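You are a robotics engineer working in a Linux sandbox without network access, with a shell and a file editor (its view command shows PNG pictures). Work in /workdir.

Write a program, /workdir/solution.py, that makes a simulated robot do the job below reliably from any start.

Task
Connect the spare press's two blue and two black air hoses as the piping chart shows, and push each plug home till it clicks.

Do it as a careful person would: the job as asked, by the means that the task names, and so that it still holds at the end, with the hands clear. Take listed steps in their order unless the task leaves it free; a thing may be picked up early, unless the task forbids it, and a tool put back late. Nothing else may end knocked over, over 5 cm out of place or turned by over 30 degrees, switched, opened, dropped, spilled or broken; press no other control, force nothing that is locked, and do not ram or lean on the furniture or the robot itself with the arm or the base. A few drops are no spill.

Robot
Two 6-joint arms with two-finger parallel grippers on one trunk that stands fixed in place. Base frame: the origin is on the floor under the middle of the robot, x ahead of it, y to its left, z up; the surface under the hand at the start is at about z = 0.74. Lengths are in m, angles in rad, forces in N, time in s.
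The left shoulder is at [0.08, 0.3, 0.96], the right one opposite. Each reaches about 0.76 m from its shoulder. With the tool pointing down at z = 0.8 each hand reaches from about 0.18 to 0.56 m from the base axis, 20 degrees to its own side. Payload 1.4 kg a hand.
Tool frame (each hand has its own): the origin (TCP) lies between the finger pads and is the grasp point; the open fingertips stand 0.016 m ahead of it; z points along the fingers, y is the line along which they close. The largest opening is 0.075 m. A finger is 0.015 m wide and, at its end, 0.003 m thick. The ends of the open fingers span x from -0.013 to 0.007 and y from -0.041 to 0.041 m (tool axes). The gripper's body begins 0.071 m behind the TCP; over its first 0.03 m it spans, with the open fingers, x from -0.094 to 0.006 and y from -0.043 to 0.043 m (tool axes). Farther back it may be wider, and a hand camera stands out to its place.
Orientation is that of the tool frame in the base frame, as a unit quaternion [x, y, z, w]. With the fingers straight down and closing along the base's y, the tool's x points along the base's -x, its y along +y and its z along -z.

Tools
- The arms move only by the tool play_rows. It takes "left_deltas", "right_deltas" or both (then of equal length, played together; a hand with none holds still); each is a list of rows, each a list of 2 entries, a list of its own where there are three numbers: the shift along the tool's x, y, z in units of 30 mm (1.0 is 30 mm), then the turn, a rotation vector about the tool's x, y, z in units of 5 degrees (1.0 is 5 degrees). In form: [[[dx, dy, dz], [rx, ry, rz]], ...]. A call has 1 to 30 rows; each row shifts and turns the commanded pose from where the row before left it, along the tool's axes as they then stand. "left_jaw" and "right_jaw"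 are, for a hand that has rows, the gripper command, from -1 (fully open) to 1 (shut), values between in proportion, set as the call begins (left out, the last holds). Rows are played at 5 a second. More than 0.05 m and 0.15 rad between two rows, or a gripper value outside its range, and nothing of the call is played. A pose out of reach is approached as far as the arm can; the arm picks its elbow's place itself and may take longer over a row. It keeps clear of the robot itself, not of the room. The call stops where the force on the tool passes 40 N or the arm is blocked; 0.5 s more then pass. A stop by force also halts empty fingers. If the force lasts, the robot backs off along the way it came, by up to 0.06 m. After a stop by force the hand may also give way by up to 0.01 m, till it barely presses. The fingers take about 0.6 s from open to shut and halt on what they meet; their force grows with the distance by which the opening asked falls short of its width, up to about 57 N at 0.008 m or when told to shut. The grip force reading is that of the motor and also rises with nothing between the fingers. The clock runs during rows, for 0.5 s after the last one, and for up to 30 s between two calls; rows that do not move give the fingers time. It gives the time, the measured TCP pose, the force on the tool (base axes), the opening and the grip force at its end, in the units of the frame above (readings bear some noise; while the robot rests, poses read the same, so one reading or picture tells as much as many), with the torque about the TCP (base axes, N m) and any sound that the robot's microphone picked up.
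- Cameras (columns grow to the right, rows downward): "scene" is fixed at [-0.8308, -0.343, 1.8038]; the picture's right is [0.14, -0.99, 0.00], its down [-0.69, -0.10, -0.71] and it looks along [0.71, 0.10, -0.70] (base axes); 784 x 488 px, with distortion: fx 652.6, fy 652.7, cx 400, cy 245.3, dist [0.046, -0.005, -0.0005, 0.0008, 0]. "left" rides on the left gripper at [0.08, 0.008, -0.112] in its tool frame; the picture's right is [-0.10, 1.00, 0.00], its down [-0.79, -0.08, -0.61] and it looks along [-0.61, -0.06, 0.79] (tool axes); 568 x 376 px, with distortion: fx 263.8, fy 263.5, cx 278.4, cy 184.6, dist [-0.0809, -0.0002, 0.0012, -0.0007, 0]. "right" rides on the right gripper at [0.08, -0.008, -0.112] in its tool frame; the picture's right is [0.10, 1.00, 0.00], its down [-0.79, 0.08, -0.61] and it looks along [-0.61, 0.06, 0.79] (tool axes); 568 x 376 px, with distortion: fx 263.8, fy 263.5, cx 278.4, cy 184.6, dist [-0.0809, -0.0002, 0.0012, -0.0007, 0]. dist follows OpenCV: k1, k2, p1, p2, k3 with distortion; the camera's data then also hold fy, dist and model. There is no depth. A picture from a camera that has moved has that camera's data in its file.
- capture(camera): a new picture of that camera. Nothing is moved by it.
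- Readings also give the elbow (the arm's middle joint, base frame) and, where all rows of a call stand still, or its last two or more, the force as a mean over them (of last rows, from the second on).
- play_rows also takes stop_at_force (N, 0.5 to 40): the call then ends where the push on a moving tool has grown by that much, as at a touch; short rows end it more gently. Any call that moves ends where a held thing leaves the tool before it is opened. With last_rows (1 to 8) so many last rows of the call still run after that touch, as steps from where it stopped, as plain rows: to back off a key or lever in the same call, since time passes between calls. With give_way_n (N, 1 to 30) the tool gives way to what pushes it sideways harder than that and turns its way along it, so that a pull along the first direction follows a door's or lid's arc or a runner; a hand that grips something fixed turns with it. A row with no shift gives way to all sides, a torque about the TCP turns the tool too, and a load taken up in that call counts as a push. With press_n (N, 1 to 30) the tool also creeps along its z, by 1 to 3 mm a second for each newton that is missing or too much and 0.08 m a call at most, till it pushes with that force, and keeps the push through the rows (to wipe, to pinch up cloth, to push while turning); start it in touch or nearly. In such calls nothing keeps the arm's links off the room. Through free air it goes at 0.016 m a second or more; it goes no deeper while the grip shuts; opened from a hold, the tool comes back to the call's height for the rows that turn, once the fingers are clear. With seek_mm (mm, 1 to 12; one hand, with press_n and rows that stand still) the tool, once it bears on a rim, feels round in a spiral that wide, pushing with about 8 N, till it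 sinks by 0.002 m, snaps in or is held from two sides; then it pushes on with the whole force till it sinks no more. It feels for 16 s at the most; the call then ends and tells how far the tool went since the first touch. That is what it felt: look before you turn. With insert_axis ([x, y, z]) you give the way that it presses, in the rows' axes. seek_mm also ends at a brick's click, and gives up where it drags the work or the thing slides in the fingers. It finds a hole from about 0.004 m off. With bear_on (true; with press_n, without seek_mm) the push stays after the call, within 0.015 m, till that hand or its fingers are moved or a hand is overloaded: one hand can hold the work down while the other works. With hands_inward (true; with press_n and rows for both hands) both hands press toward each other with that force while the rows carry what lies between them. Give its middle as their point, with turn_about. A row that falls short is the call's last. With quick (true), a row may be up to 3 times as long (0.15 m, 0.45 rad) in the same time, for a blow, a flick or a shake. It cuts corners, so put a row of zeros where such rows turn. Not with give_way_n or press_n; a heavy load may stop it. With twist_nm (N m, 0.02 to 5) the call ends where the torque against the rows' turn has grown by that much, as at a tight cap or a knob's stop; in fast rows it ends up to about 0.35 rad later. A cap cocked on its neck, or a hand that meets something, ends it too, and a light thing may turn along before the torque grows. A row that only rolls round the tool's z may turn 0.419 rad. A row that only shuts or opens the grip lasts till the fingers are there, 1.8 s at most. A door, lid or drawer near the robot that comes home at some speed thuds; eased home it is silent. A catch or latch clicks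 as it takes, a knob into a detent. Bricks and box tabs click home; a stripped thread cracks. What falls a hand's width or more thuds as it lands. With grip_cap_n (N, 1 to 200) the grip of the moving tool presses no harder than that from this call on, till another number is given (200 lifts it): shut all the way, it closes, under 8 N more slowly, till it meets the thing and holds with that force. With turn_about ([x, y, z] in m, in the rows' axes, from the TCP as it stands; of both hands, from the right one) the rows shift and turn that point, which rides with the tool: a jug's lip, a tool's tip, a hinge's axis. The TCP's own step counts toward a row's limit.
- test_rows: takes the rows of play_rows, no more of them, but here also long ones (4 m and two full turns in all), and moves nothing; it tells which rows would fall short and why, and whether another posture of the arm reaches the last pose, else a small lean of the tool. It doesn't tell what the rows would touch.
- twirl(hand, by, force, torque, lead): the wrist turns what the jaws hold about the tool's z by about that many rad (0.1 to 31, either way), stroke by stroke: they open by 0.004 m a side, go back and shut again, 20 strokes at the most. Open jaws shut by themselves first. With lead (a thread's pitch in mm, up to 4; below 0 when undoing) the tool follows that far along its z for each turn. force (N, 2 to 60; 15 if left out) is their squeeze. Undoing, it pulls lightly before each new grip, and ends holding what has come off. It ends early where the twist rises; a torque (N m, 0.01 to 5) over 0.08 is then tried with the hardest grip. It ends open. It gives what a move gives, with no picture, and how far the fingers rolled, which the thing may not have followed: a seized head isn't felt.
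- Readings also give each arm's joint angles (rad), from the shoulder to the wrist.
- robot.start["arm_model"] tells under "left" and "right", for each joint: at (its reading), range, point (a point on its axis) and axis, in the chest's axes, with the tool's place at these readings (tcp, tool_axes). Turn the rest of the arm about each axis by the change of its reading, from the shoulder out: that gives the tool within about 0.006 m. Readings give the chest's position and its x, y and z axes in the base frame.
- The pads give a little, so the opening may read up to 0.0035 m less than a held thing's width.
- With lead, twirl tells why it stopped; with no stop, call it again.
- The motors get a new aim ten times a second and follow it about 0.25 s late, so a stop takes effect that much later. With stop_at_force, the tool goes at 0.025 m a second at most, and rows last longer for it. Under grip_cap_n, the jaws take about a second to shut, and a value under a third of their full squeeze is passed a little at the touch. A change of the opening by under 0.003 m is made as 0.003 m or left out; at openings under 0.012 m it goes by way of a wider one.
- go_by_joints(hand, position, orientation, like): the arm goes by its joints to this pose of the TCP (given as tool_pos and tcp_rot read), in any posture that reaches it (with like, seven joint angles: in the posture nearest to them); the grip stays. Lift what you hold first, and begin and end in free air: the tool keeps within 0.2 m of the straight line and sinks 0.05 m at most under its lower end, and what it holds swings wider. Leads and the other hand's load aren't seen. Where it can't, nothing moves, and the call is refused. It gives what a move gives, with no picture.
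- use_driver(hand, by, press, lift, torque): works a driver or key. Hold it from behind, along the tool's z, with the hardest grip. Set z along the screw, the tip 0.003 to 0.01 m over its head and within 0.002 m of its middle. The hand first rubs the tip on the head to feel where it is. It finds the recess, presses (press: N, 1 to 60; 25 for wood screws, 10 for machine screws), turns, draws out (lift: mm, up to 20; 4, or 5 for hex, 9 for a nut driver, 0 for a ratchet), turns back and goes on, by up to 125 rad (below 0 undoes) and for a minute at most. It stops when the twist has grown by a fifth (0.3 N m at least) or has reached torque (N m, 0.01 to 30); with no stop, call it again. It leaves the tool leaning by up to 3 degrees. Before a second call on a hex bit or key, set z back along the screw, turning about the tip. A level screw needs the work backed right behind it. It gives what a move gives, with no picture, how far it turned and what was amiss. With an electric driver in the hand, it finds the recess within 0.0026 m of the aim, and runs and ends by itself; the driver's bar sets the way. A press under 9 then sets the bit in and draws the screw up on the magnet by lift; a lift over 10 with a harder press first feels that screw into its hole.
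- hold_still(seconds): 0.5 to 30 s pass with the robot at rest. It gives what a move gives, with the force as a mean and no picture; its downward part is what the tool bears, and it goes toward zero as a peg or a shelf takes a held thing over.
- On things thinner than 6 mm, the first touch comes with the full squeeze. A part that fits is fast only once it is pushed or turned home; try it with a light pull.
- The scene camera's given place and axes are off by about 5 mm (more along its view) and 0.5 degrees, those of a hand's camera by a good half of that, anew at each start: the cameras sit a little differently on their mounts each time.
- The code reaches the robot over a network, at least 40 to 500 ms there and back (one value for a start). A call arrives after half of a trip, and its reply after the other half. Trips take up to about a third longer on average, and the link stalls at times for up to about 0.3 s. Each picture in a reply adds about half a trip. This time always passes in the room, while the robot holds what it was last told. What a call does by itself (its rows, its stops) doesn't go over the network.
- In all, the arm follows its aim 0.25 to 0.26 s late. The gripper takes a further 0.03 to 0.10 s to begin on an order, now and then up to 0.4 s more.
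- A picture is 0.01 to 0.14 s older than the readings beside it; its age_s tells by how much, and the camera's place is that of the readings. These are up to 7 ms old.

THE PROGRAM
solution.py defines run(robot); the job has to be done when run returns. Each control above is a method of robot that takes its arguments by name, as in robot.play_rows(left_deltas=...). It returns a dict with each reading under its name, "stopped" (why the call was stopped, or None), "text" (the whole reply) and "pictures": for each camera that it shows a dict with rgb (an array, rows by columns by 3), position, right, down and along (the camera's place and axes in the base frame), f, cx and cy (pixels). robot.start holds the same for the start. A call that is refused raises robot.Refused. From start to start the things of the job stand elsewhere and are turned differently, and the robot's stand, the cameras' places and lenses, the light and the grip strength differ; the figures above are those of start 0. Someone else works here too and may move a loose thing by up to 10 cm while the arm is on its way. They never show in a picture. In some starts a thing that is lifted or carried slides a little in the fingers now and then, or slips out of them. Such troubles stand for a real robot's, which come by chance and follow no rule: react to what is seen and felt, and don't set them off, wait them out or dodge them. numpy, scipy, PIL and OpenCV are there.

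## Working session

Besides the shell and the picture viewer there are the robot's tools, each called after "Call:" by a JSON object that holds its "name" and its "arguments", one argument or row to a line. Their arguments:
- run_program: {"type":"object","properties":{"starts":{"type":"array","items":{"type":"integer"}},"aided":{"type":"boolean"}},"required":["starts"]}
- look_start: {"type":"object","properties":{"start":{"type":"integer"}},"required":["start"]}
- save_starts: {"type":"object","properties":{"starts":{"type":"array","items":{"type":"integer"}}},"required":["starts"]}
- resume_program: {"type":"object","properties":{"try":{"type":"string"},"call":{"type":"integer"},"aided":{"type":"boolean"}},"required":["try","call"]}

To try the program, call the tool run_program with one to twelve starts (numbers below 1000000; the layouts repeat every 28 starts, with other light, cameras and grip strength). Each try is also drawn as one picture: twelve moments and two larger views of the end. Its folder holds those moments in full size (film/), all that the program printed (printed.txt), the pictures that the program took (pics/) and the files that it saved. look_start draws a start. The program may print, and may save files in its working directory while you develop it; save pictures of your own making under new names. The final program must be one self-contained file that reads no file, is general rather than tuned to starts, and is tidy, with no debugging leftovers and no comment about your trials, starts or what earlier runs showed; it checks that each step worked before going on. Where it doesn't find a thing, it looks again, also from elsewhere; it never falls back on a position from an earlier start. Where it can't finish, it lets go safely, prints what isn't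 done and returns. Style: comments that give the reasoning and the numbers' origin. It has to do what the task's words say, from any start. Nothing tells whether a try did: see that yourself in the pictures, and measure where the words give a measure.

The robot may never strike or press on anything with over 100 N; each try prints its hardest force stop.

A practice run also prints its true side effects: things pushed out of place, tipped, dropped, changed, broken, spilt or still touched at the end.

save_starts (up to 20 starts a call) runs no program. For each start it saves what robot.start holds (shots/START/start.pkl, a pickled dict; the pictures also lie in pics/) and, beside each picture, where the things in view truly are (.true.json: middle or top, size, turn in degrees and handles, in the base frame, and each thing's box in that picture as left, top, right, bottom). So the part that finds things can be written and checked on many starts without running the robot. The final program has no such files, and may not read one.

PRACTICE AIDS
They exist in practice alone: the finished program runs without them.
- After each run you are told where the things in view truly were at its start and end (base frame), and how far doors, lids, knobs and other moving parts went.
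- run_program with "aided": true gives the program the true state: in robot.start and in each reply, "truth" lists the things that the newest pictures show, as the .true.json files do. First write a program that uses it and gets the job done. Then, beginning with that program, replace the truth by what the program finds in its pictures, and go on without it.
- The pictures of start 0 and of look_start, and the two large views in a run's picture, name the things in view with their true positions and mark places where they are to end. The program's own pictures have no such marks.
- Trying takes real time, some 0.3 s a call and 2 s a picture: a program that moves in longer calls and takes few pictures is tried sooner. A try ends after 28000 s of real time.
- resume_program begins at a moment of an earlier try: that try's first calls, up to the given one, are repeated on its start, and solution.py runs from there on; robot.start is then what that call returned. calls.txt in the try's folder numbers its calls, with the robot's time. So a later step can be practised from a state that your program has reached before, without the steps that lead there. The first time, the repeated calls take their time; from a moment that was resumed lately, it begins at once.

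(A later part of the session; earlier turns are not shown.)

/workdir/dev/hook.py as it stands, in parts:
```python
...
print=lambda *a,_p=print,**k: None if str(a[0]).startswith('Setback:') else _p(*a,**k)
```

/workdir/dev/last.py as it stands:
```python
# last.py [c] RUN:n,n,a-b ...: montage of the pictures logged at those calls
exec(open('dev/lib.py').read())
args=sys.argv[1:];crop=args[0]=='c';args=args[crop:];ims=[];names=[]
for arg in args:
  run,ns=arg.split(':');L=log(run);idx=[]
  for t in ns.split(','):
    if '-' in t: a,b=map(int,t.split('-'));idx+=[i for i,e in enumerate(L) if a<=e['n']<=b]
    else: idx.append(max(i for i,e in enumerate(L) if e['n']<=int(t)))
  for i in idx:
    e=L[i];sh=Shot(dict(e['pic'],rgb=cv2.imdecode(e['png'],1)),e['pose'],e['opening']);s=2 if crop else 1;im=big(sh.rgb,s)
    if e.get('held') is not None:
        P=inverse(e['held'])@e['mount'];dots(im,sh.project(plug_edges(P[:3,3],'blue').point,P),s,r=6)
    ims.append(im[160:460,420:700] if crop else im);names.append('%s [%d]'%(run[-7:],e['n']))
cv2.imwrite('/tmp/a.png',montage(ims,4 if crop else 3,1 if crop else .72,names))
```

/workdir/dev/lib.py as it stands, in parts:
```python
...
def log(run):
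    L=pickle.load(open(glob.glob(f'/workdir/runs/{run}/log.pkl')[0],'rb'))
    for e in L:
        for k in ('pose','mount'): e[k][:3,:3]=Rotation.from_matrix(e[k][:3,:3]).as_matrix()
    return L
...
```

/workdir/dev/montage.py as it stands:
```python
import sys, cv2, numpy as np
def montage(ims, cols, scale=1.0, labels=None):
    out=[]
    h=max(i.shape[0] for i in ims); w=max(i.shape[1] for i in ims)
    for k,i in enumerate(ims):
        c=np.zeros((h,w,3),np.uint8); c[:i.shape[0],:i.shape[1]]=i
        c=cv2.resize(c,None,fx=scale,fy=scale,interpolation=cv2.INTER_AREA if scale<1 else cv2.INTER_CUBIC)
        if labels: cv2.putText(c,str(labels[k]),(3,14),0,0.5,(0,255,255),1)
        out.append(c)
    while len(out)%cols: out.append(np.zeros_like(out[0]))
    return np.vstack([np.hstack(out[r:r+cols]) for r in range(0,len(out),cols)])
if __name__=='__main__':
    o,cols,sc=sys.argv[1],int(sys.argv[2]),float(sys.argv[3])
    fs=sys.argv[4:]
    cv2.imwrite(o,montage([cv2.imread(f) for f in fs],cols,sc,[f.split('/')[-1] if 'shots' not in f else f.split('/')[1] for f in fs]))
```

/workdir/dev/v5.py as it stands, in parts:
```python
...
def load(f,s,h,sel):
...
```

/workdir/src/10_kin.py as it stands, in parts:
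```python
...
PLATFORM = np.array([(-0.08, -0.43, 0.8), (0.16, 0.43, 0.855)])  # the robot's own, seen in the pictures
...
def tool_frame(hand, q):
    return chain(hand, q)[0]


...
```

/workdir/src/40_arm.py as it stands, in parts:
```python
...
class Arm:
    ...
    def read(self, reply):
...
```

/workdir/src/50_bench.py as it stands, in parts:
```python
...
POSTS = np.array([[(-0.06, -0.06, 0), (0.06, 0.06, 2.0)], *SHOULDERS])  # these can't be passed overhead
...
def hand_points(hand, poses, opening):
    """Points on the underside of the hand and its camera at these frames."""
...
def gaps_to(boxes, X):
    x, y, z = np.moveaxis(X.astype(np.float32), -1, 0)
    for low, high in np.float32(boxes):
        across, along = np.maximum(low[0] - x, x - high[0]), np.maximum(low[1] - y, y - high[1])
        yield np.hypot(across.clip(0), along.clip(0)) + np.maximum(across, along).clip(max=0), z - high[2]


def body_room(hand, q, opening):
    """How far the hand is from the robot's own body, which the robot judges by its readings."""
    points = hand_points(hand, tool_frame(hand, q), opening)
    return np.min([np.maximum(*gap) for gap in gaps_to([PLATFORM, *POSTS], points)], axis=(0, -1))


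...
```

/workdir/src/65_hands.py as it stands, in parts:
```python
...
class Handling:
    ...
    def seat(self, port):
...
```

```bash
cd /workdir; sed -n 175,324p src/50_bench.py
```

```text
        uv, ground = shot.project(places[seen]), {}
        for name in ('table', 'metal', *COLOURS):
            ground[name] = np.zeros(seen.shape, np.float32)
            ground[name][seen] = sample(shot.maps[name], uv)
        for name, known in self.ground.items():
            known[window][seen] = ground[name][seen] if name in ground else 1
        old = [plug for plug in self.loose if not self.in_sight(shot, apply(plug.pose, patch((-32, 0, 30), (-14, 14)))).all()
               and self.ground['table'][cells_of(apply(plug.pose, patch(range(-15, 11, 5), (-5, 0, 5))))].mean() < 0.85]
        # The platform's dark edge may look like a plug's collar.
        new = [plug for plug in spot_plugs(shot, places, ground)
               if not self.is_seated(shot, plug) and not behind_platform(plug.pose, shot.pose)]
        for plug in new:
            same = [other for other in old if other.colour == plug.colour and np.linalg.norm(other.place - plug.place) < 0.03]
            if same:
                old.remove(min(same, key=lambda other: np.linalg.norm(other.place - plug.place)))
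        known, self.loose = old + sorted(new, key=lambda plug: plug.score), []
        for colour in COLOURS:  # where there seem to be too many, the newest and clearest are believed
            self.loose += [plug for plug in reversed(known) if plug.colour == colour][:self.unplugged(colour)]

    def unplugged(self, colour):
        return sum(COLOUR_OF[port] == colour for port in PORT_U if port not in self.plugged)

    def trace(self, plug):
        """Follows the plug's hose over the map, as the best of many smooth paths along its colour.

        Returns the path, and the side of the plug to which the hose bends: 1 for its left, -1 for its right.
        """
        likely = blur(np.maximum(self.ground[plug.colour], 0.25 * (1 - self.ground['table'])), 0.8).clip(0, 0.5)
        paths, start = apply(plug.pose, [[(-TIP, 0, 0)]]), heading_of(-plug.pose[:3, 0])
        headings, scores, turns = np.array([start]), np.zeros(1), np.arange(-28, 29, 7) * DEG
        for along in np.arange(0, HOSE_LENGTH, 0.008) / HOSE_LENGTH:
            parent, turn = np.repeat(np.arange(len(paths)), len(turns)), np.tile(turns, len(paths))
            headings = headings[parent] + turn
            ends = paths[parent, -1] + 0.008 * level(headings)
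            stiffness = 0.3 if 0.35 < along < 0.65 else 3  # it bends mostly in the middle
            scores = scores[parent] + sample(likely, ((ends[:, :2] - CORNER) / CELL)[:, ::-1]) - stiffness * turn ** 2
            order = np.argsort(-scores)
            _, first = np.unique(np.c_[(*cells_of(ends), np.rint(headings / 0.25))][order], axis=0, return_index=True)
            keep = order[np.sort(first)[:600]]
            paths, headings, scores = np.concatenate([paths[parent[keep]], ends[keep, None]], 1), headings[keep], scores[keep]
        best = np.argmax(scores + 2 * np.any([np.linalg.norm(paths[:, -1] - other.place, axis=1) < 0.03 for other in self.loose
                                              if other.colour == plug.colour and other is not plug], axis=0))
        return paths[best], 1 if headings[best] < start else -1

    def stretches(self, colour, path):
        """Places at which a hose can be pinched. The path begins at the plug that is to be moved by that."""
        for i in range(5, 33, 3):
            pose = frame(spin(2, heading_of(path[i - 2] - path[i + 2])), path[i])
            beside = apply(pose, patch(range(-24, 5, 4), (-17, -14, -11, -8, 8, 11, 14, 17)))
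            if self.ground[colour][cells_of(path[i - 2:i + 3])].mean() > 0.2:
                yield Stretch(colour, pose, 0.008 * i, 4 * (1 - self.ground['table'][cells_of(beside)].mean()))

    def forget_hose(self, plug):
        """Takes this plug's hose off the map, as it is about to be moved."""
        path, _ = self.trace(plug)
        gone = [other for other in self.loose if other is plug
                or other.colour == plug.colour and np.linalg.norm(other.place - path[-1]) < 0.03]
        self.loose = [other for other in self.loose if other not in gone]
        hose = np.zeros(CELLS, np.uint8)
        for X in (path, *(apply(other.pose, patch((-20, 20), (0,))) for other in gone)):
            cv2.polylines(hose, [np.c_[cells_of(X)][:, ::-1].astype(np.int32)], False, 1, 7)
        self.ground['table'][hose > 0], self.ground[plug.colour][hose > 0] = 1, 0

    def failures(self, grip):
        """A cost for trying again where a grip has failed, most of all in the same way."""
        return sum(1.5 + ((old.hand, old.flip) == (grip.hand, grip.flip)) + (old.pitch == grip.pitch) for old in self.failed
                   if np.linalg.norm(old.plug.place - grip.plug.place) < 0.015)

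    def is_seated(self, shot, plug):
        """Whether what was taken for a plug on the table is one in a port, in the same line of sight."""
        eye = shot.pose[:3, 3]
        return any(np.linalg.norm(np.cross(apply(self.press, mouth(port) - [0, 0.01, 0]) - eye, unit(plug.place - eye))) < 0.012
                   for port in self.plugged)

    def gaps(self, X, port=None):
        """For each box that the hands must keep off: how far the points lie beside it, and how far above its top.

        The fitting of the port that is being worked on is left out.
        """
        yield from gaps_to([PLATFORM], X)
        if self.place is not None:
            fittings = [[mouth(other) - [RING, 0.04 * (other in self.plugged), PORT_Z], mouth(other) + [RING, 0.013, RING]]
                        for other in PORT_U if other != port]
            yield from gaps_to([*PRESS_BOXES, *fittings], apply(inverse(self.press), X))
            yield from gaps_to(CHART_BOXES, apply(inverse(self.chart), X))

    def too_low(self, hand, poses, opening, margin):
        """By how much the hand at these frames has to rise to keep the margin; below 0 where it is clear."""
        return np.max([np.where(beside < margin, margin - above, -1).max(-1)
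                       for beside, above in self.gaps(hand_points(hand, poses, opening))], axis=0)

    def room(self, X, port=None):
        """How far points are from the nearest fixture."""
        return np.min([np.maximum(*gap) for gap in self.gaps(X, port)], axis=0)

    def clearance(self, hand, poses, opening, port=None):
        """How far the hand at these frames is from the nearest fixture; -1 where the arm can't reach."""
        kept, q = np.full(poses.shape[:-2], -1.0), self.arms[hand].angles(poses)
        reached = joint_room(q) > 0.05
        kept[reached] = np.minimum(self.room(hand_points(hand, poses[reached], opening), port).min(-1),
                                   body_room(hand, q[reached], opening))
        return kept

    def route(self, arm, start, goal, opening, height, lane=None):
        """Frames round the shoulder from above the start to above the goal, at that height at least.

        With lane, they keep that far in front of the press's middle while they pass it, and go round
        the platform rather than over it, where a carried hose would stay lying.
        """
        ends = np.array([polar(arm.hand, start), polar(arm.hand, goal)])
        way = np.linspace(*ends, int(np.abs((ends[1] - ends[0]) / [0.06, 0.02, 1, 0.12, 0.12, 0.12]).max()) + 3)
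        if lane is not None:
            detours = np.arange(-0.3, 0.1, 0.005)
            tried = way[1:-1, None] + detours[:, None] * [0, 1, 0, 0, 0, 0]
            tried[..., 2] = np.maximum(tried[..., 2], height)
            poses = from_polar(arm.hand, tried)
            u, v, _ = np.moveaxis(apply(inverse(self.press), poses[..., :3, 3]), -1, 0)
            cost = (np.abs(detours) + 3 * (v + lane - 2 * (np.abs(u) - 0.24).clip(0)).clip(0) + 30 * (0.215 - tried[..., 1]).clip(0)
                    + 10 * self.too_low(arm.hand, poses, opening, 0.018).clip(0))
            way[1:-1, 1] += detours[cost.argmin(1)]
        floor = way[:, 2] + self.too_low(arm.hand, from_polar(arm.hand, way), opening, 0.02 if lane is None else 0.01)
        way[:, 2] = np.maximum(way[:, 2], ndimage.maximum_filter1d(np.maximum(floor, height), 7))
        for _ in range(25):  # up there the arm reaches less far, and the wrist bends down less
            q = arm.angles(from_polar(arm.hand, way))
            way[:, 1] += 0.004 * (body_room(arm.hand, q, opening) < 0.004) - 0.01 * ~(q[:, 2] > JOINT_LOW[2] - 0.05)
            way[:, 4] += 2 * DEG * (q[:, 3] > JOINT_HIGH[3] - 0.06)
        return from_polar(arm.hand, way)

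    def travel(self, arm, goal, opening=None, height=TRAVEL_Z, lane=None, step=0.04):
        """Takes the hand up, round its shoulder and down to the frame."""
        poses = self.route(arm, arm.pose, goal, max(arm.opening, opening or 0), height, lane)
        if poses[0, 2, 3] > arm.pose[2, 3] + 0.005:
            # It rises straight at first, since the fingers may stand between things.
            clear = shifted(arm.pose, min(poses[0, 2, 3] - arm.pose[2, 3], 0.11) * UP)
            rise = np.array([between(arm.pose, clear, 0.25), between(arm.pose, clear, 0.6), between(clear, poses[0], 0.5)])
            arm.follow([*rise[~np.isnan(arm.angles(rise)).any(1)], poses[0]])
        arm.follow(poses[1:], step, opening)
        if poses[-1, 2, 3] > goal[2, 3] + 0.005:
            arm.settle(poses[-1], 0.004, tries=1)
            arm.follow([between(poses[-1], goal, 0.5), goal], 0.015)
        self.doubt_arm(arm)

    def park(self, arm):
        """Puts an arm out of the other's way, if it isn't."""
        if arm.pose[1, 3] * SIDE[arm.hand] < 0.26 or arm.pose[2, 3] < 0.93:
            self.travel(arm, from_polar(arm.hand, np.array([SIDE[arm.hand] * 15 * DEG, 0.23, 0.99, 0, 0, 0])))

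    def use(self, hand):
        self.park(self.arms['left' if hand == 'right' else 'right'])
        return self.arms[hand]
```

```bash
cd /workdir; cat dev/lib.py | head -50; ls dev; cat > dev/body.py <<'E'
import sys,pickle,glob,re
exec(open('dev/lib.py').read())
for run in sys.argv[1:]:
    M=pickle.load(open(f'runs/{run}/moves.pkl','rb'))
    txt=open(f'runs/{run}/log.txt',errors='ignore').read()
    ns={int(m.group(1)):m.group(2) for m in re.finditer(r'\[(\d+)\]    > .*meet the robot.s body; short by ([\d.]+)',txt)}
    for m in M:
        if m['n'] in ns:
            a=m['aims'][-1];T=tool_frame(m['hand'],a);T1=tool_frame(m['hand'],m['q1'])
            P=hand_points(m['hand'],T,0.014)
            g=np.array([np.maximum(*gp) for gp in gaps_to([PLATFORM,*POSTS],P)])
            b,i=np.unravel_index(g.argmin(),g.shape)
            print(run,m['n'],m['hand'],m['by'],'short',ns[m['n']],'aim',T[:3,3].round(3),'q',a.round(2),'room %.0f'%(1e3*g.min()),'box',b,'pt',i,'of',len(P),P[i].round(3),'q1 room %.0f'%(1e3*body_room(m['hand'],m['q1'],0.014)))
E
python3 dev/body.py 049_start14 049_start16 049_start18 049_start49
```

```text
# loads all parts of the program into one namespace for offline work
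import glob,pickle,sys,json,time
sys.path.insert(0,'/workdir/dev')
for _f in sorted(glob.glob('/workdir/src/*.py')): exec(compile(open(_f).read(),_f,'exec'))
from montage import montage
np.set_printoptions(precision=4,suppress=True,linewidth=200)
def start(s): return pickle.load(open(f'/workdir/shots/{s}/start.pkl','rb'))
def truth(s):
    out=[]
    for c in ('scene','left','right'):
        for t in json.load(open(f'/workdir/shots/{s}/pics/000_{c}.true.json'))['things']:
            if not any(t['name']==o['name'] and t['centre']==o['centre'] for o in out): out.append(t)
    return out
def find(tr,name): return [t for t in tr if t['name']==name]
def pressT(t): return frame(spin(2,t['yaw']*DEG),[t['centre'][0],t['centre'][1],.74])
def plugdir(t): y=(t['yaw']-90)*DEG;s=np.sin(t['tilt']*DEG);return np.array([np.cos(y)*s,np.sin(y)*s,-np.cos(t["tilt"]*DEG)])
def readT(r,h): return frame(Rotation.from_quat(r[h+'_tcp_rot']).as_matrix(),r[h+'_tool_pos'])
def camT(p): return frame(np.array([p['right'],p['down'],p['along']]).T,p['position'])
def dots(im,uv,s,col=(0,0,255),r=10):
    for u in (np.asarray(uv).reshape(-1,2)+.5)*s-.5:
        if np.isfinite(u).all() and np.abs(u).max()<1e4: cv2.circle(im,tuple((u*8).round().astype(int)),r,col,-1,cv2.LINE_AA,3)
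    return im
def big(rgb,s,g=.8): return cv2.resize((255*(rgb[:,:,::-1]/255.)**g).astype(np.uint8),None,fx=s,fy=s,interpolation=cv2.INTER_CUBIC)
def log(run):
    L=pickle.load(open(glob.glob(f'/workdir/runs/{run}/log.pkl')[0],'rb'))
    for e in L:
        for k in ('pose','mount'): e[k][:3,:3]=Rotation.from_matrix(e[k][:3,:3]).as_matrix()
    return L
def shot_of(e,pose=None):
    sh=Shot(dict(e['pic'],rgb=cv2.imdecode(e['png'],1)),e['pose'] if pose is None else pose,e['opening']);sh.mask_hand(e['mount']);sh.view=e['view'];sh.maps=materials(sh);return sh

def draw_ground(b,tr=None,sc=1,crop=True):
    g=b.ground;im=np.dstack([g['blue']*255+g['seen']*40,g['table']*110+g['seen']*40+g['blue']*120,g['black']*200+g['seen']*40]).clip(0,255).astype(np.uint8)
    def poly(X,c): cv2.polylines(im,[np.c_[cells_of(X)][:,::-1].astype(np.int32)],True,c,1)
    for lo,hi in PRESS_BOXES[:1]: poly(apply(b.press,[(lo[0],lo[1],0),(hi[0],lo[1],0),(hi[0],hi[1],0),(lo[0],hi[1],0)]),(255,255,255))
    lo,hi=PLATFORM;poly(np.array([(lo[0],lo[1],0),(hi[0],lo[1],0),(hi[0],hi[1],0),(lo[0],hi[1],0)]),(0,255,255))
    for p in b.loose: poly(apply(p.pose,patch((-20,),(-6,6)).tolist()+[(.025,0,0)]),(255,255,255))
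    if not crop: return im
    return cv2.resize(im[::-1,::-1][50:-80,60:-60],None,fx=sc,fy=sc,interpolation=cv2.INTER_AREA)
class FakeRobot:
    def __init__(s,n): s.start=start(n)
ba.pkl
ba2.pkl
build.sh
cam.py
e1.py
e10.py
e11.py
e12.py
e13.py
e2.py
e3.py
e4.py
e5.py
e6.py
e7.py
e8.py
e9.py
ed.py
explib.py
hook.py
kin0.py
last.py
lay2.py
layouts.py
lib.py
lib2.py
m.png
maps.py
mkstate.py
montage.py
near.py
p1.py
p10.py
p11.py
p12.py
p13.py
p14.py
p15.py
p2.py
p3.py
p4.py
p5.py
p6.py
p7.py
p8.py
p9.py
pm.py
pushes.py
q1.py
q2.py
q3.py
q4.py
q5.py
q6.py
q7.py
q8.py
r1.py
r2.py
r3.py
r4.py
s.sh
slide_data.py
slide_t2.py
slide_t3.py
slide_test.py
state.py
stops.pkl
t1.py
t10.py
t11.py
t12.py
t13.py
t2.py
t3.py
t4.py
t5.py
t6.py
t7.py
t8.py
t9.py
v.sh
v1.py
v2.py
v3.py
v4.py
v5.py
v6.py
v7.py
v8.py
x1.py
x2.py
x3.py
x4.py
x5.py
x6.py
x7.py
x8.py
x9.py
z.png
049_start14 497 right follow short 0.007 aim [ 0.209 -0.405  0.844] q [-0.62 -0.18  2.54  0.62 -0.02 -0.09] room 5 box 2 pt 114 of 123 [ 0.111 -0.34   0.944] q1 room 16
049_start14 499 right follow short 0.006 aim [ 0.209 -0.405  0.844] q [-0.62 -0.18  2.54  0.62 -0.02 -0.09] room 5 box 2 pt 114 of 123 [ 0.111 -0.34   0.944] q1 room 15
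049_start14 588 right follow short 0.005 aim [ 0.213 -0.406  0.843] q [-0.6  -0.22  2.58  0.57 -0.02 -0.07] room 2 box 2 pt 114 of 123 [ 0.108 -0.341  0.935] q1 room 11
049_start14 590 right follow short 0.005 aim [ 0.213 -0.406  0.843] q [-0.6  -0.22  2.58  0.57 -0.02 -0.07] room 2 box 2 pt 114 of 123 [ 0.108 -0.341  0.935] q1 room 11
049_start14 674 right follow short 0.006 aim [ 0.211 -0.405  0.783] q [-0.6  -0.07  2.78  0.15 -0.03 -0.08] room -4 box 0 pt 111 of 123 [ 0.129 -0.337  0.851] q1 room 1
049_start14 676 right follow short 0.01 aim [ 0.211 -0.405  0.783] q [-0.6  -0.07  2.78  0.15 -0.03 -0.08] room -4 box 0 pt 111 of 123 [ 0.129 -0.337  0.851] q1 room 4
049_start14 739 right follow short 0.007 aim [ 0.211 -0.405  0.781] q [-0.6  -0.1   2.82  0.09 -0.02 -0.07] room -11 box 0 pt 111 of 123 [ 0.125 -0.336  0.844] q1 room -2
049_start14 741 right follow short 0.004 aim [ 0.211 -0.405  0.781] q [-0.6  -0.1   2.82  0.09 -0.02 -0.07] room -11 box 0 pt 111 of 123 [ 0.125 -0.336  0.844] q1 room -1
049_start14 1192 right follow short 0.006 aim [-0.007 -0.455  0.854] q [-2.02  0.26  2.19  1.07 -0.1  -0.55] room 8 box 0 pt 0 of 123 [-0.006 -0.438  0.843] q1 room 11
049_start14 1603 right follow short 0.007 aim [ 0.213 -0.407  0.807] q [-0.61 -0.22  2.77  0.26 -0.02 -0.06] room -7 box 2 pt 114 of 123 [ 0.099 -0.336  0.885] q1 room -3
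049_start14 1605 right follow short 0.006 aim [ 0.213 -0.407  0.807] q [-0.61 -0.22  2.77  0.26 -0.02 -0.06] room -7 box 2 pt 114 of 123 [ 0.099 -0.336  0.885] q1 room -3
049_start14 1607 right follow short 0.008 aim [ 0.212 -0.406  0.782] q [-0.61 -0.1   2.82  0.08 -0.02 -0.06] room -11 box 0 pt 111 of 123 [ 0.125 -0.337  0.844] q1 room -1
049_start14 1609 right follow short 0.005 aim [ 0.212 -0.406  0.782] q [-0.61 -0.1   2.82  0.08 -0.02 -0.06] room -11 box 0 pt 111 of 123 [ 0.125 -0.337  0.844] q1 room -0
049_start14 1667 right follow short 0.004 aim [ 0.211 -0.405  0.805] q [-0.6  -0.24  2.79  0.25 -0.03 -0.09] room -7 box 2 pt 114 of 123 [ 0.099 -0.331  0.882] q1 room -4
049_start14 1669 right follow short 0.009 aim [ 0.211 -0.405  0.805] q [-0.6  -0.24  2.79  0.25 -0.03 -0.09] room -7 box 2 pt 114 of 123 [ 0.099 -0.331  0.882] q1 room -3
049_start14 1671 right follow short 0.004 aim [ 0.21  -0.404  0.78 ] q [-0.6  -0.11  2.84  0.07 -0.03 -0.09] room -14 box 0 pt 111 of 123 [ 0.125 -0.333  0.841] q1 room -3
049_start14 1673 right follow short 0.01 aim [ 0.21  -0.404  0.78 ] q [-0.6  -0.11  2.84  0.07 -0.03 -0.09] room -14 box 0 pt 111 of 123 [ 0.125 -0.333  0.841] q1 room -1
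049_start14 1733 right follow short 0.005 aim [ 0.208 -0.402  0.782] q [-0.6  -0.05  2.77  0.17 -0.03 -0.09] room -4 box 2 pt 114 of 123 [ 0.102 -0.333  0.87 ] q1 room 2
049_start14 1735 right follow short 0.01 aim [ 0.208 -0.402  0.782] q [-0.6  -0.05  2.77  0.17 -0.03 -0.09] room -4 box 2 pt 114 of 123 [ 0.102 -0.333  0.87 ] q1 room 2
049_start14 1790 right follow short 0.004 aim [ 0.209 -0.406  0.84 ] q [-0.61 -0.18  2.56  0.59 -0.03 -0.1 ] room 5 box 2 pt 114 of 123 [ 0.111 -0.339  0.938] q1 room 13
049_start14 1792 right follow short 0.005 aim [ 0.209 -0.406  0.84 ] q [-0.61 -0.18  2.56  0.59 -0.03 -0.1 ] room 5 box 2 pt 114 of 123 [ 0.111 -0.339  0.938] q1 room 12
049_start16 276 right follow short 0.003 aim [ 0.195 -0.41   0.793] q [-0.74  0.02  2.63  0.4  -0.01 -0.23] room -1 box 0 pt 12 of 123 [ 0.159 -0.42   0.854] q1 room 9
049_start16 332 right follow short 0.013 aim [ 0.201 -0.415  0.853] q [-0.72 -0.32  2.6   0.6  -0.02 -0.22] room 5 box 2 pt 114 of 123 [ 0.111 -0.325  0.94 ] q1 room 22
049_start16 334 right follow short 0.004 aim [ 0.201 -0.415  0.853] q [-0.72 -0.32  2.6   0.6  -0.02 -0.22] room 5 box 2 pt 114 of 123 [ 0.111 -0.325  0.94 ] q1 room 21
049_start16 388 right follow short 0.007 aim [ 0.198 -0.41   0.85 ] q [-0.72 -0.19  2.52  0.69  0.01 -0.15] room 5 box 2 pt 114 of 123 [ 0.111 -0.336  0.954] q1 room 16
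049_start16 390 right follow short 0.008 aim [ 0.198 -0.41   0.85 ] q [-0.72 -0.19  2.52  0.69  0.01 -0.15] room 5 box 2 pt 114 of 123 [ 0.111 -0.336  0.954] q1 room 16
049_start16 444 right follow short 0.016 aim [ 0.196 -0.41   0.85 ] q [-0.73 -0.27  2.57  0.65 -0.   -0.21] room 5 box 2 pt 114 of 123 [ 0.111 -0.325  0.946] q1 room 22
049_start16 446 right follow short 0.015 aim [ 0.196 -0.41   0.85 ] q [-0.73 -0.27  2.57  0.65 -0.   -0.21] room 5 box 2 pt 114 of 123 [ 0.111 -0.325  0.946] q1 room 21
049_start16 501 right follow short 0.006 aim [ 0.196 -0.408  0.851] q [-0.74 -0.17  2.5   0.71  0.02 -0.19] room 9 box 2 pt 114 of 123 [ 0.115 -0.332  0.958] q1 room 19
049_start16 503 right follow short 0.008 aim [ 0.196 -0.408  0.851] q [-0.74 -0.17  2.5   0.71  0.02 -0.19] room 9 box 2 pt 114 of 123 [ 0.115 -0.332  0.958] q1 room 18
049_start18 766 right follow short 0.005 aim [ 0.207 -0.119  0.766] q [0.75 0.4  2.32 0.58 0.45 1.38] room 13 box 0 pt 87 of 123 [ 0.166 -0.104  0.868] q1 room 24
049_start18 768 right follow short 0.01 aim [ 0.207 -0.119  0.766] q [0.75 0.4  2.32 0.58 0.45 1.38] room 13 box 0 pt 87 of 123 [ 0.166 -0.104  0.868] q1 room 19
049_start18 770 right follow short 0.009 aim [ 0.206 -0.118  0.767] q [0.75 0.4  2.32 0.58 0.45 1.38] room 14 box 0 pt 87 of 123 [ 0.165 -0.104  0.869] q1 room 17
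049_start18 772 right follow short 0.003 aim [ 0.206 -0.118  0.767] q [0.75 0.4  2.32 0.58 0.45 1.38] room 14 box 0 pt 87 of 123 [ 0.165 -0.104  0.869] q1 room 17
049_start18 774 right follow short 0.006 aim [ 0.207 -0.119  0.766] q [0.75 0.4  2.32 0.58 0.44 1.38] room 13 box 0 pt 87 of 123 [ 0.165 -0.104  0.868] q1 room 16
049_start18 776 right follow short 0.007 aim [ 0.207 -0.119  0.766] q [0.75 0.4  2.32 0.58 0.44 1.38] room 13 box 0 pt 87 of 123 [ 0.165 -0.104  0.868] q1 room 16
049_start18 778 right follow short 0.009 aim [ 0.205 -0.118  0.767] q [0.75 0.4  2.32 0.58 0.45 1.35] room 14 box 0 pt 87 of 123 [ 0.165 -0.102  0.869] q1 room 16
049_start18 780 right follow short 0.008 aim [ 0.205 -0.118  0.767] q [0.75 0.4  2.32 0.58 0.45 1.35] room 14 box 0 pt 87 of 123 [ 0.165 -0.102  0.869] q1 room 16
049_start18 782 right follow short 0.008 aim [ 0.206 -0.12   0.758] q [0.75 0.42 2.33 0.54 0.44 1.35] room 5 box 0 pt 87 of 123 [ 0.165 -0.103  0.86 ] q1 room 16
049_start18 784 right follow short 0.008 aim [ 0.206 -0.12   0.758] q [0.75 0.42 2.33 0.54 0.44 1.35] room 5 box 0 pt 87 of 123 [ 0.165 -0.103  0.86 ] q1 room 16
049_start18 786 right follow short 0.008 aim [ 0.207 -0.121  0.756] q [0.75 0.43 2.34 0.53 0.43 1.35] room 5 box 0 pt 87 of 123 [ 0.165 -0.104  0.857] q1 room 16
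049_start18 788 right follow short 0.01 aim [ 0.207 -0.121  0.756] q [0.75 0.43 2.34 0.53 0.43 1.35] room 5 box 0 pt 87 of 123 [ 0.165 -0.104  0.857] q1 room 16
049_start18 790 right follow short 0.01 aim [ 0.207 -0.123  0.753] q [0.75 0.44 2.34 0.52 0.43 1.35] room 5 box 0 pt 87 of 123 [ 0.165 -0.105  0.854] q1 room 16
049_start18 792 right follow short 0.01 aim [ 0.207 -0.123  0.753] q [0.75 0.44 2.34 0.52 0.43 1.35] room 5 box 0 pt 87 of 123 [ 0.165 -0.105  0.854] q1 room 16
049_start18 794 right follow short 0.006 aim [ 0.206 -0.12   0.759] q [0.75 0.42 2.33 0.55 0.44 1.35] room 6 box 0 pt 87 of 123 [ 0.165 -0.103  0.861] q1 room 16
049_start18 796 right follow short 0.008 aim [ 0.206 -0.12   0.759] q [0.75 0.42 2.33 0.55 0.44 1.35] room 6 box 0 pt 87 of 123 [ 0.165 -0.103  0.861] q1 room 16
049_start49 382 left follow short 0.005 aim [0.19  0.412 0.789] q [ 0.73  0.03  2.64  0.38 -0.05 -0.13] room -1 box 4 pt 114 of 123 [0.105 0.341 0.897] q1 room 9
049_start49 385 left follow short 0.003 aim [0.19  0.408 0.791] q [ 0.72  0.03  2.63  0.4  -0.06 -0.11] room -1 box 4 pt 116 of 123 [0.092 0.347 0.899] q1 room 2
049_start49 387 left follow short 0.004 aim [0.19  0.408 0.791] q [ 0.72  0.03  2.63  0.4  -0.06 -0.11] room -1 box 4 pt 116 of 123 [0.092 0.347 0.899] q1 room 1
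049_start49 724 left follow short 0.007 aim [0.166 0.437 0.793] q [ 0.87  0.18  2.49  0.55 -0.01 -0.23] room 6 box 0 pt 0 of 123 [0.166 0.424 0.777] q1 room 18
```

```bash
cd /workdir; cat > dev/tilts.py <<'E'
import sys,re
exec(open('dev/lib.py').read())
for run in sys.argv[1:]:
    L=log(run);txt=open(f'runs/{run}/log.txt',errors='ignore').read()
    takes={int(m.group(1)):m.group(2) for m in re.finditer(r'\[(\d+)\] take (.*)',txt)}
    for m in re.finditer(r'\[(\d+)\]  held .*tilt (\S+) true \((\S+), .*\n(?:.*\n)??\[\d+\] (seat.*|lay)',txt):
        n=int(m.group(1));i=max(k for k,e in enumerate(L) if e['n']<=n)
        out=[]
        for e in L[i-1:i+1]:
            P=[t for t in e['truth'] or [] if 'plug' in t['name']]
            if P:
                t=min(P,key=lambda t:np.linalg.norm(t['centre']-e['tool'][:3,3]));out.append((t['tilt']-90,round((t['centre'][2]-.74)*1e3)))
        tk=takes[max(k for k in takes if k<n)]
        if m.group(4)!='lay': print(run[4:],n,tk[:50].replace('right','R').replace('left','L').replace('flip 0 ','').replace('roll 0 ',''),'|',m.group(4)[5:],'| est',m.group(2),out)
E
python3 dev/tilts.py 049_start14 049_start16 049_start18 049_start49 049_start52 049_start17
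```

```text
start14 286 black (358,-1,-42) R pitch 12 cr | RIGHT B | est -0.9 [(0, 7), (0, 44)]
start14 355 black (311,-105,-49) R pitch 12  | 4 | est -2.6 [(-2, 7), (-3, 39)]
start14 415 black (-397,26,-10) R pitch 24 c | LEFT B | est 8.2 [(5, 7), (4, 43)]
start14 495 black (-275,-134,46) R pitch 12  | 3 | est -1.8 [(0, 7), (0, 49)]
start14 586 black (-309,-120,50) R pitch 12  | 3 | est -4.5 [(-3, 7), (-2, 46)]
start14 669 black (-300,-126,50) R pitch 6 c | 3 | est -13.6 [(-11, 8), (-12, 49)]
start14 734 black (-294,-127,50) R pitch 12  | 3 | est -10.5 [(-11, 8), (-10, 50)]
start14 871 blue (-325,-8,-15) R pitch 12 cr | LEFT A | est -1.2 [(0, 7), (0, 40)]
start14 930 blue (-319,-149,46) R pitch 12 c | 1 | est -2.1 [(0, 7), (0, 47)]
start14 1108 blue (317,-87,-44) R pitch 12 cr | RIGHT A | est 6.8 [(9, 8), (6, 47)]
start14 1281 blue (164,-118,60) R pitch 18 cr | 2 | est -0.6 [(0, 7), (0, 47)]
start14 1389 blue (260,-99,-57) R pitch 6 cro | 2 | est -4.6 [(-19, 10), (-19, 48)]
start14 1464 blue (255,-105,-65) R pitch 12 c | 2 | est -3.3 [(-19, 9), (-18, 50)]
start14 1544 blue (286,-127,-87) R pitch 6 cr | 2 | est -10.7 [(-12, 9), (-11, 44)]
start14 1599 black (-285,-148,53) R pitch 12  | 3 | est -11.2 [(-9, 8), (-10, 47)]
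start14 1663 black (-301,-160,57) R pitch 12  | 3 | est -12.3 [(-12, 9), (-12, 46)]
start14 1728 black (-301,-161,55) R pitch 6 c | 3 | est -12.9 [(-12, 9), (-12, 48)]
start14 1788 black (-305,-160,56) R pitch 0 c | 3 | est -13.6 [(-12, 9), (-12, 47)]
start16 179 black (309,-11,53) R pitch 0 cro | RIGHT B | est -3.0 [(-5, 8), (-4, 47)]
start16 270 black (355,-117,-45) R pitch 6 c | 4 | est -0.8 [(-3, 7), (-2, 46)]
start16 330 black (378,-120,-109) R pitch 12 roll 0 | 4 | est -1.8 [(0, 7), (-2, 45)]
start16 386 black (335,-147,-107) R pitch 0  | 4 | est -6.6 [(-4, 7), (-4, 45)]
start16 442 black (348,-152,-113) R pitch 6  | 4 | est -4.3 [(-4, 8), (-5, 45)]
start16 499 black (361,-187,-126) R pitch 0  | 4 | est -3.4 [(-3, 7), (-3, 47)]
start16 629 blue (-261,-86,8) R pitch 12 cro | LEFT A | est -1.1 [(0, 7), (-1, 44)]
start16 795 blue (-352,-234,81) R pitch 18 c | 1 | est -4.3 [(-5, 8), (-5, 44)]
start16 859 blue (-381,-269,92) R pitch 12 c | 1 | est -3.8 [(-2, 7), (-3, 42)]
start16 1000 blue (359,98,-19) R pitch 6 crow | RIGHT A | est 0.3 [(1, 7), (1, 39)]
start16 1103 blue (362,79,-32) R pitch 0 crow | RIGHT A | est -1.9 [(0, 7), (0, 45)]
start16 1202 black (295,-158,-107) R pitch 0  | 4 | est -0.6 [(0, 7), (0, 45)]
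start16 1274 black (-317,-194,47) R pitch 12  | LEFT B | est 3.9 [(4, 7), (4, 43)]
start16 1343 black (-298,-203,70) R pitch 12  | 3 | est -1.5 [(0, 7), (-1, 43)]
start16 1421 blue (358,73,-32) R pitch 6 crow | RIGHT A | est -1.5 [(0, 7), (0, 47)]
start16 1505 blue (434,-7,-55) R pitch 6 crow | RIGHT A | est -0.9 [(1, 7), (1, 45)]
start16 1565 blue (443,4,-49) R pitch 6 crowd | RIGHT A | est 0.4 [(4, 7), (2, 44)]
start16 1683 blue (359,121,-17) R pitch 6 cro | RIGHT A | est -2.2 [(0, 7), (-1, 41)]
start16 1741 blue (432,40,-34) R pitch 6 crow | RIGHT A | est -0.4 [(0, 7), (1, 41)]
start18 290 black (350,-46,15) R pitch 12 cr | RIGHT B | est -8.2 [(-7, 8), (-8, 45)]
start18 346 black (345,-199,-62) R pitch 6 c | 4 | est 0.0 [(0, 7), (0, 45)]
start18 465 black (-404,12,-14) R pitch 18 c | LEFT B | est 3.7 [(5, 7), (5, 39)]
start18 534 black (-270,-134,45) R pitch 12  | 3 | est 0.9 [(0, 7), (2, 52)]
start18 721 blue (-370,-166,14) R pitch 12 c | LEFT A | est 5.1 [(7, 8), (6, 47)]
start18 846 blue (-335,-137,43) R pitch 12 c | 1 | est -1.5 [(0, 7), (0, 45)]
start18 1061 blue (270,-92,-14) R pitch 12 cr | RIGHT A | est -10.1 [(-10, 8), (-9, 48)]
start18 1122 blue (316,-90,-29) R pitch 12 cr | RIGHT A | est -9.2 [(-10, 8), (-10, 49)]
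start18 1189 blue (390,-181,-77) R pitch 6 cr | 2 | est -2.1 [(0, 7), (-1, 44)]
start49 179 black (403,26,-57) L pitch 12 cro | RIGHT B | est -1.6 [(0, 7), (-2, 41)]
start49 252 black (299,-161,-64) L pitch 0 cr | 4 | est 5.4 [(4, 7), (4, 47)]
start49 317 black (-231,-112,-2) L pitch 12 c | LEFT B | est 5.2 [(5, 7), (5, 48)]
start49 377 black (-256,-126,42) L pitch 6 cr | 3 | est -1.9 [(0, 7), (0, 45)]
start49 489 blue (-317,-77,29) L pitch 12 cro | LEFT A | est -1.1 [(0, 7), (-1, 43)]
start49 543 blue (-324,-299,105) L pitch 6 cr | 1 | est -2.4 [(0, 7), (0, 43)]
start49 659 blue (320,-1,-14) L pitch 12 crow | RIGHT A | est 1.4 [(1, 7), (2, 47)]
start49 719 blue (322,-120,-40) L pitch 0 cro | 2 | est 2.8 [(4, 7), (4, 46)]
start52 259 black (278,-48,-46) R pitch 12 c | RIGHT B | est 0.6 [(1, 7), (0, 43)]
start52 325 black (309,-153,-61) R pitch 12  | 4 | est 4.5 [(4, 7), (5, 47)]
start52 389 black (-262,16,-8) L pitch 12 cro | LEFT B | est 7.2 [(5, 7), (6, 45)]
start52 447 black (-268,-136,43) L pitch 12 c | 3 | est -0.7 [(0, 7), (1, 49)]
start52 613 blue (-323,38,36) L pitch 12 crow | LEFT A | est -1.6 [(0, 7), (0, 40)]
start52 731 blue (-262,-169,90) L pitch 6 cro | 1 | est -4.6 [(-18, 9), (-17, 50)]
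start52 839 blue (-240,-180,75) L pitch 12 cr | 1 | est -3.9 [(-16, 9), (-14, 49)]
start52 964 blue (242,-162,45) R pitch 12 cr | RIGHT A | est -0.4 [(0, 7), (0, 45)]
start52 1028 blue (342,-136,-51) R pitch 12 c | 2 | est 3.6 [(4, 7), (4, 42)]
start17 201 black (323,-12,13) L pitch 12 cro | RIGHT B | est -1.8 [(-1, 7), (-2, 44)]
start17 263 black (231,-97,-27) L pitch 12 cr | 4 | est 4.5 [(4, 7), (5, 48)]
start17 326 black (-342,-101,5) L pitch 12 cr | LEFT B | est 7.4 [(5, 7), (7, 46)]
start17 386 black (-286,-160,58) L pitch 6 cr | 3 | est -3.0 [(0, 7), (0, 46)]
start17 519 blue (-307,-30,11) L pitch 12 cro | LEFT A | est -0.9 [(-2, 8), (-2, 45)]
start17 603 blue (-325,-51,26) L pitch 12 cro | LEFT A | est 3.9 [(5, 7), (5, 46)]
start17 661 blue (-330,-193,69) L pitch 6 cro | 1 | est -2.7 [(0, 7), (0, 45)]
start17 804 blue (364,-2,-16) L pitch 12 crow | RIGHT A | est 1.6 [(1, 7), (1, 43)]
start17 870 blue (329,-129,-56) L pitch 6 cro | 2 | est 4.3 [(4, 7), (5, 46)]
```

```bash
cd /workdir; awk -F'[][]' '$2>=495 && $2<=530' runs/049_start14/log.txt | cut -c1-150 | grep -av "meet the"; awk -F'[][]' '$2>=1000 && $2<=1044' runs/049_start16/log.txt | cut -c1-170
```

```text
[495]  held [-8.1  0.2 12.2] tilt -1.8 true (0, 0.789) w 0.0123 crowd 0.00
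[495] seat 3
[500]   tip [-4.2 -1.8 50.9] [-0. -1.]   true [-2.9 -3.  52.6] dir [4. 2.] press [ 301. -458.]
[502]   tip [ 0.6 -6.7 23.7] [ 1. -0.]   true [-2.9 -3.  52.6] dir [4. 2.] press [ 301. -458.]
[503]   tip [ 1.5 -7.6  0.6] [1. 0.]   true [34.1  9.   0.9] dir [1. 3.] press [ 301. -458.]
[506]   tip [ 0.1 -2.6  1.7] [0. 0.]   true [34.1  9.   0.9] dir [1. 3.] press [ 301. -458.]
[509]   tip [ 0.7 -5.1 -0.7] [ 0. -0.]   true [34.1  9.   0.9] dir [1. 3.] press [ 301. -458.]
[512]   tip [-0.6 -3.3  0.7] [0. 0.]   true [34.1  9.   0.9] dir [1. 3.] press [ 301. -458.]
[517]   fed [ 0.9  2.3 -2.2]
[518]   tip [ 0.9  3.6 -2. ] [ 0. -1.]   true [34.1  9.   0.9] dir [1. 3.] press [ 301. -458.]
[519]   tip [1.1 8.6 0.4] [0. 2.]   true [34.1  9.   0.9] dir [1. 3.] press [ 301. -458.]
[519]   tip [1.1 8.6 0.4] [0. 2.]   true [34.1  9.   0.9] dir [1. 3.] press [ 301. -458.]
[520]   tip [ 0.6  9.1 -1.7] [0. 1.]   true [34.1  9.   0.9] dir [1. 3.] press [ 301. -458.]
[521]   tip [ 1.1  9.2 -2.6] [0. 1.]   true [34.1  9.   0.9] dir [1. 3.] press [ 301. -458.]
[522]   tip [ 1.1  9.4 -3.3] [0. 0.]   true [34.1  9.   0.9] dir [1. 3.] press [ 301. -458.]
[523]   tip [ 0.9  9.4 -3.4] [0. 0.]   true [34.1  9.   0.9] dir [1. 3.] press [ 301. -458.]
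[524]   tip [-0.5  7.  -1.8] [1. 0.]   true [34.1  9.   0.9] dir [1. 3.] press [ 301. -458.]
[526]   tip [-0.1  8.7  1.8] [ 1. -5.]   true [34.1  9.   0.9] dir [1. 3.] press [ 301. -458.]
[526]   pushes 4:3.6/-2^0.0 11:8.6/0^0.1 15:9.2/-0^-1.8 16:9.2/-1^-1.7 17:9.4/-2^-1.0 18:9.5/-2^0.1 20:7.0/-0B^1.2 21:8.7/3B^1.4
[530] SETBACK the plug does not go into port 3 ['run', 'work', 'step', 'bring', 'seat'] openings [0.0198, 0.0123]
[1000]  held [-12.   -0.1  11.2] tilt 0.3 true (1, 0.779) w 0.0123 crowd 0.00
[1000] seat RIGHT A
[1003]   tip [-3.4 -5.2 50.7] [0. 1.]   true [ 0.8 -8.6 51.6] dir [16.  2.] press [ 302. -456.]
[1005]   tip [-2.7 -5.  23.3] [-0. -0.]   true [ 0.7 -6.6 24.6] dir [12.  2.] press [ 302. -456.]
[1007] SETBACK the press is not where it was ['bring', 'seat', 'line_up', 'depth'] openings [0.0198, 0.0123]
[1008] lay (359,79,-29) (False,)
[1044] scan u(362,79,-32)0.2 u(425,10,-55)0.2 a(-316,-196,43)0.0 a(-337,-216,42)0.0 a(290,-160,-107)0.0
[1044] choose RIGHT A (True, None) of 2 bend -1
[1044] take blue (362,79,-32) right flip 0 pitch 0 roll 0 crowd 0.22
```

```bash
cd /workdir; python3 dev/last.py 049_start14:518,523 049_start16:1005,1007 ; sed -n 1,180p src/35_plug.py
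```

```text
# ---------------------------------------------------------------- plugs and hoses
# A plug's frame: x runs to its nose, z up, and the origin is the middle of its 40 mm.

TIP, COLLAR_END, PLUG_R, NOSE_R, HOSE_R = 0.02, -0.0077, 5.85 * MM, 2.2 * MM, 2.9 * MM  # from close pictures
CONE = (-0.022, 3.3 * MM), (-0.0165, PLUG_R)  # between the hose and the collar
LYING_Z = TABLE + 0.007
HOSE_LENGTH, LEG = 0.38, 0.2  # between its plugs, and from a plug's middle to its bend
COLOURS = ('blue', 'black')
# How far off a guess at a plug's frame may be: in roll, tilt and heading, then along, across and in height.
LYING = np.array([1e-4, 5 * DEG, 8 * DEG, 5 * MM, 5 * MM, 0.5 * MM])
PINCHED = np.array([1e-4, 5 * DEG, 2 * DEG, 3 * MM, 1 * MM, 0.5 * MM])
UNSURE = np.array([1e-4, 8 * DEG, 1 * DEG, 5 * MM, 0.5 * MM, 5 * MM])


def materials(shot):
    """For each pixel, how much it looks like the table, blue, black or bare metal.

    Colours are taken relative to the grey gripper and in logarithms, which holds in shadows too. The
    table has green about 0.46 over red (less in its sheen), and a blue hose has blue 0.3 over green.
    """
    logs = np.log(blur(shot.rgb, 0.6) + 4)
    logs -= np.median(logs[cv2.erode((~shot.free).astype(np.uint8), np.ones((15, 15))) > 0], axis=0)
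    r, g, b = logs.transpose(2, 0, 1)
    plain = cv2.erode(((g - r > 0.2) & (g - b > 0.03) & shot.free).astype(np.float32), np.ones((3, 3)))

    def on_table(a, usual):
        return (blur(a * plain, 8) + 1e-3 * usual) / (blur(plain, 8) + 1e-3)

    grey, bluish = 1 - rescale((g - r) / on_table(g - r, 0.46), 0.4, 0.8), rescale(b - g, -0.04, 0.16)
    light = g - on_table(g, 0.85)
    table, blue = (1 - grey) * (1 - bluish), (1 - grey) * bluish
    black = (1 - rescale(light, -0.6, -0.2)) * np.maximum(grey, 0.5) * (1 - blue)
    # Another hose may lie beside a plug, but not far from open table.
    clear = np.maximum(table, 0.6 * np.maximum(blue, black) * rescale(blur(table, 8), 0.35, 0.55))
    return {'table': table, 'blue': blue, 'black': black, 'clear': clear,
            'metal': grey * rescale(light, -0.55, -0.1),
            'blue edge': 0.5 * np.exp(light) * (np.exp(b - g) - np.exp(r - g)), 'black edge': -0.6 * np.minimum(np.exp(light), 1.1), 'metal edge': r - g}


def patch(xs, ys):
    return np.array([(x, y, 0) for x in xs for y in ys]) * MM


# Where a plug's parts show in a cut through its axis (mm), and how much each counts.
PARTS = [('metal', patch((-2, 1.5, 5, 8), (-3.5, 0, 3.5)), 2.0),
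         ('metal', patch((13, 16), (0,)), 0.5),
         ('colour', patch((-16, -13, -10), (-3.5, 0, 3.5)), 2.0),
         ('colour', patch((-21, -25, -29, -33), (0,)), 1.0),
         ('clear', patch((26, 31), (-2, 2)), 0.5)]
PARTS += [('clear', np.vstack([patch((-14, -7, 0, 7), (10 * s,)), patch((-25, -31, 17, 21), (7.5 * s,))]), 1.2) for s in (-1, 1)]


def plug_score(shot, colour, frames):
    """How much a plug at each frame is like the picture, from 0 to 1; a missing part spoils it."""
    total, poses = 0, np.linalg.inv(frames) @ shot.pose
    # Seen at a slant, the skin of the thick parts shows beyond the cut.
    skin = unit(poses[:, None, :3, 3] * [0, 1, 1]) * 4 * MM
    for part, points, weight in PARTS:
        uv = shot.project(points + skin * (len(points) > 8), poses)
        values = np.where(shot.shows(uv), sample(shot.maps[colour if part == 'colour' else part], uv), 0.5)
        total = total + weight * np.log(0.05 + 0.95 * values.mean(1))
    return np.exp(total / sum(weight for _, _, weight in PARTS))


def spot_plugs(shot, places, ground, least=0.76):
    """The plugs that lie at any of the places (a grid), given what material shows at each."""
    metal = blur(ground['metal'], 1.2)
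    likely = (metal > 0.35) & (blur(ground['table'], 5) > 0.35) & (metal >= cv2.dilate(metal, np.ones((3, 3))) - 0.1)
    found = []
    for colour in COLOURS:
        here = places[likely & (cv2.dilate(blur(ground[colour], 1.2), np.ones((13, 13))) > 0.4)]
        if not len(here):
            continue
        headings = np.arange(0, 360, 15)[:, None] * DEG
        frames = frame(spin(2, headings), here - 3 * MM * level(headings)).reshape(-1, 4, 4)
        scores = plug_score(shot, colour, frames)
        while scores.max() > least - 0.1:
            best = frames[scores.argmax()]
            scores[(np.linalg.norm(frames[:, :3, 3] - best[:3, 3], axis=1) < 0.01) & (frames[:, :3, 0] @ best[:3, 0] > 0.3)] = 0
            for step in (2, 1, 1, 0.5):
                moves = np.array([(0, 0, 4 * DEG * a, x * MM, y * MM, 0) for a in (0, -1, 1) for x in (0, -1, 1) for y in (0, -1, 1)])
                tried = best @ twist(moves * step)
                fits = plug_score(shot, colour, tried)
                best = tried[fits.argmax()]
            found.append((colour, best, fits.max()))
    kept = []
    for colour, place, score in sorted(found, key=lambda plug: -plug[2]):
        spine = patch((-14, -6, 2, 10), (0,))
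        if score < least or any(np.linalg.norm(apply(place, spine)[:, None] - apply(other.pose, spine), axis=2).min() < 0.009
                                for other in kept):
            continue
        # A hose that passes something bright may score fairly, but has not a plug's outline.
        if score > 0.9 or fit_plug(shot, colour, shot.pose, place, LYING)[1] > 0.52:
            kept.append(Plug(shot, colour, place, score))
    return kept


def plug_edges(eye, colour):
    """The outline of a plug as seen from the eye, and the line between its collar and its metal."""
    edges, top = Edges(), unit(eye * [0, 1, 1])
    side, x = np.cross(top, (1, 0, 0)), np.array([1.0, 0, 0])
    for s in (side, -side):
        for back, front, radius, kind, count in ((-0.028, -0.024, HOSE_R, colour, 2), (CONE[1][0], COLLAR_END, PLUG_R, colour, 5),
                                                 (-0.005, 0.01, PLUG_R, 'metal', 5), (TIP - 0.004, TIP, NOSE_R, 'metal', 3)):
            edges.line(back * x + radius * s, front * x + radius * s, s, f'{kind} edge', count)
        (back, thin), (front, thick) = CONE
        turn = np.clip((thick - thin) / (front - back) * (eye[0] - front) / (eye @ top), -0.8, 0.8)
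        out = turn * top + np.sqrt(1 - turn ** 2) * s
        edges.line(back * x + thin * out, front * x + thick * out, s, f'{colour} edge', 4)
    for angle in np.linspace(-0.8, 0.8, 7):
        out = np.cos(angle) * top + np.sin(angle) * side
        point, along = COLLAR_END * x + PLUG_R * out, np.cross(out, x) * MM
        edges.line(point - along, point + along, x, f'{colour} edge', 1)
    ahead = unit(np.cross(side, eye - TIP * x))
    ahead *= np.sign(ahead[0])
    for angle in (-0.5, -0.17, 0.17, 0.5):  # the tip is round
        out = np.cos(angle) * ahead + np.sin(angle) * side
        point, along = (TIP - NOSE_R) * x + NOSE_R * out, np.cross(out, eye) * MM
        edges.line(point - along, point + along, out, 'metal edge', 1)
    return edges.done()


def landmarks(shot, colour, pose):
    """How far beyond their expected places the collar's end and either flank of the cone show (pixels)."""
    edges = plug_edges(pose[:3, 3], colour)
    found, normal, _ = find_edges(shot, pose, edges, slice(None), shot.maps, 7)
    beyond = ((found - shot.project(edges.point, pose)) * normal).sum(1)
    x, y, _ = edges.point.T
    cone = (CONE[0][0] < x) & (x < CONE[1][0])
    return np.array([np.median(beyond[edges.outward[:, 0] == 1]), beyond[cone & (y > 0)].mean(), beyond[cone & (y < 0)].mean()])


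def fit_plug(shot, colour, camera, guess, spread, reaches=(4, 3, 2, 1.5)):
    """The plug's frame from its outline, and the share of the outline that was found."""
    pose = expected = inverse(guess) @ camera
    for reach in reaches:
        edges = plug_edges(pose[:3, 3], colour)
        pose, _, use, hit = fit_edges(shot, pose, edges, lambda pose: shot.shows(shot.project(edges.point, pose)),
                                      shot.maps, (reach,), expected, np.diag(np.square(spread)), inverse(expected))
    return camera @ inverse(pose), hit.sum() / max(use.sum(), 20)


class Plug:
    """A loose plug as last seen, with the best places for the fingers beside it."""

    back, slack = 0.0, HOSE_LENGTH

    def __init__(self, shot, colour, pose, score):
        self.shot, self.colour, self.pose, self.score = shot, colour, pose, score
        offsets, self.faces, self.crowding = np.arange(8, 21), [], 0
        for s in (1, -1):
            uv = shot.project(apply(pose, patch(range(-18, 7, 3), s * offsets) - 3 * MM * UP))
            taken = np.where(shot.shows(uv), 1 - sample(shot.maps['table'], uv), 0.1).reshape(-1, len(offsets))
            taken = np.sort(taken, axis=0)[-4:].mean(0)
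            # A fingertip needs 3 mm and some play; what lies between it and the plug would be pinched along.
            costs = [taken[i:i + 6].mean() + 0.5 * taken[1:i + 1].max(initial=0) + 0.015 * (6 - i) for i in range(7)]
            self.faces.append(s * (offsets[np.argmin(costs)] + 1) * MM)
            self.crowding += min(costs)

    @property
    def place(self):
        return self.pose[:3, 3]

    @property
    def bend(self):
        """About where the middle of its hose lies."""
        return apply(self.pose, (-LEG, 0, 0))


class Stretch:
    """A piece of hose that is taken in place of its plug, which lies that far along it."""

    faces, score = (0.013, -0.013), 1

    def __init__(self, colour, pose, far, crowding):
        self.colour, self.pose, self.place, self.crowding = colour, pose, pose[:3, 3], crowding
        self.back = min(far + TIP, 0.17)  # behind the plug, as far as the hose is straight
        self.slack = HOSE_LENGTH - far  # to its other plug
```

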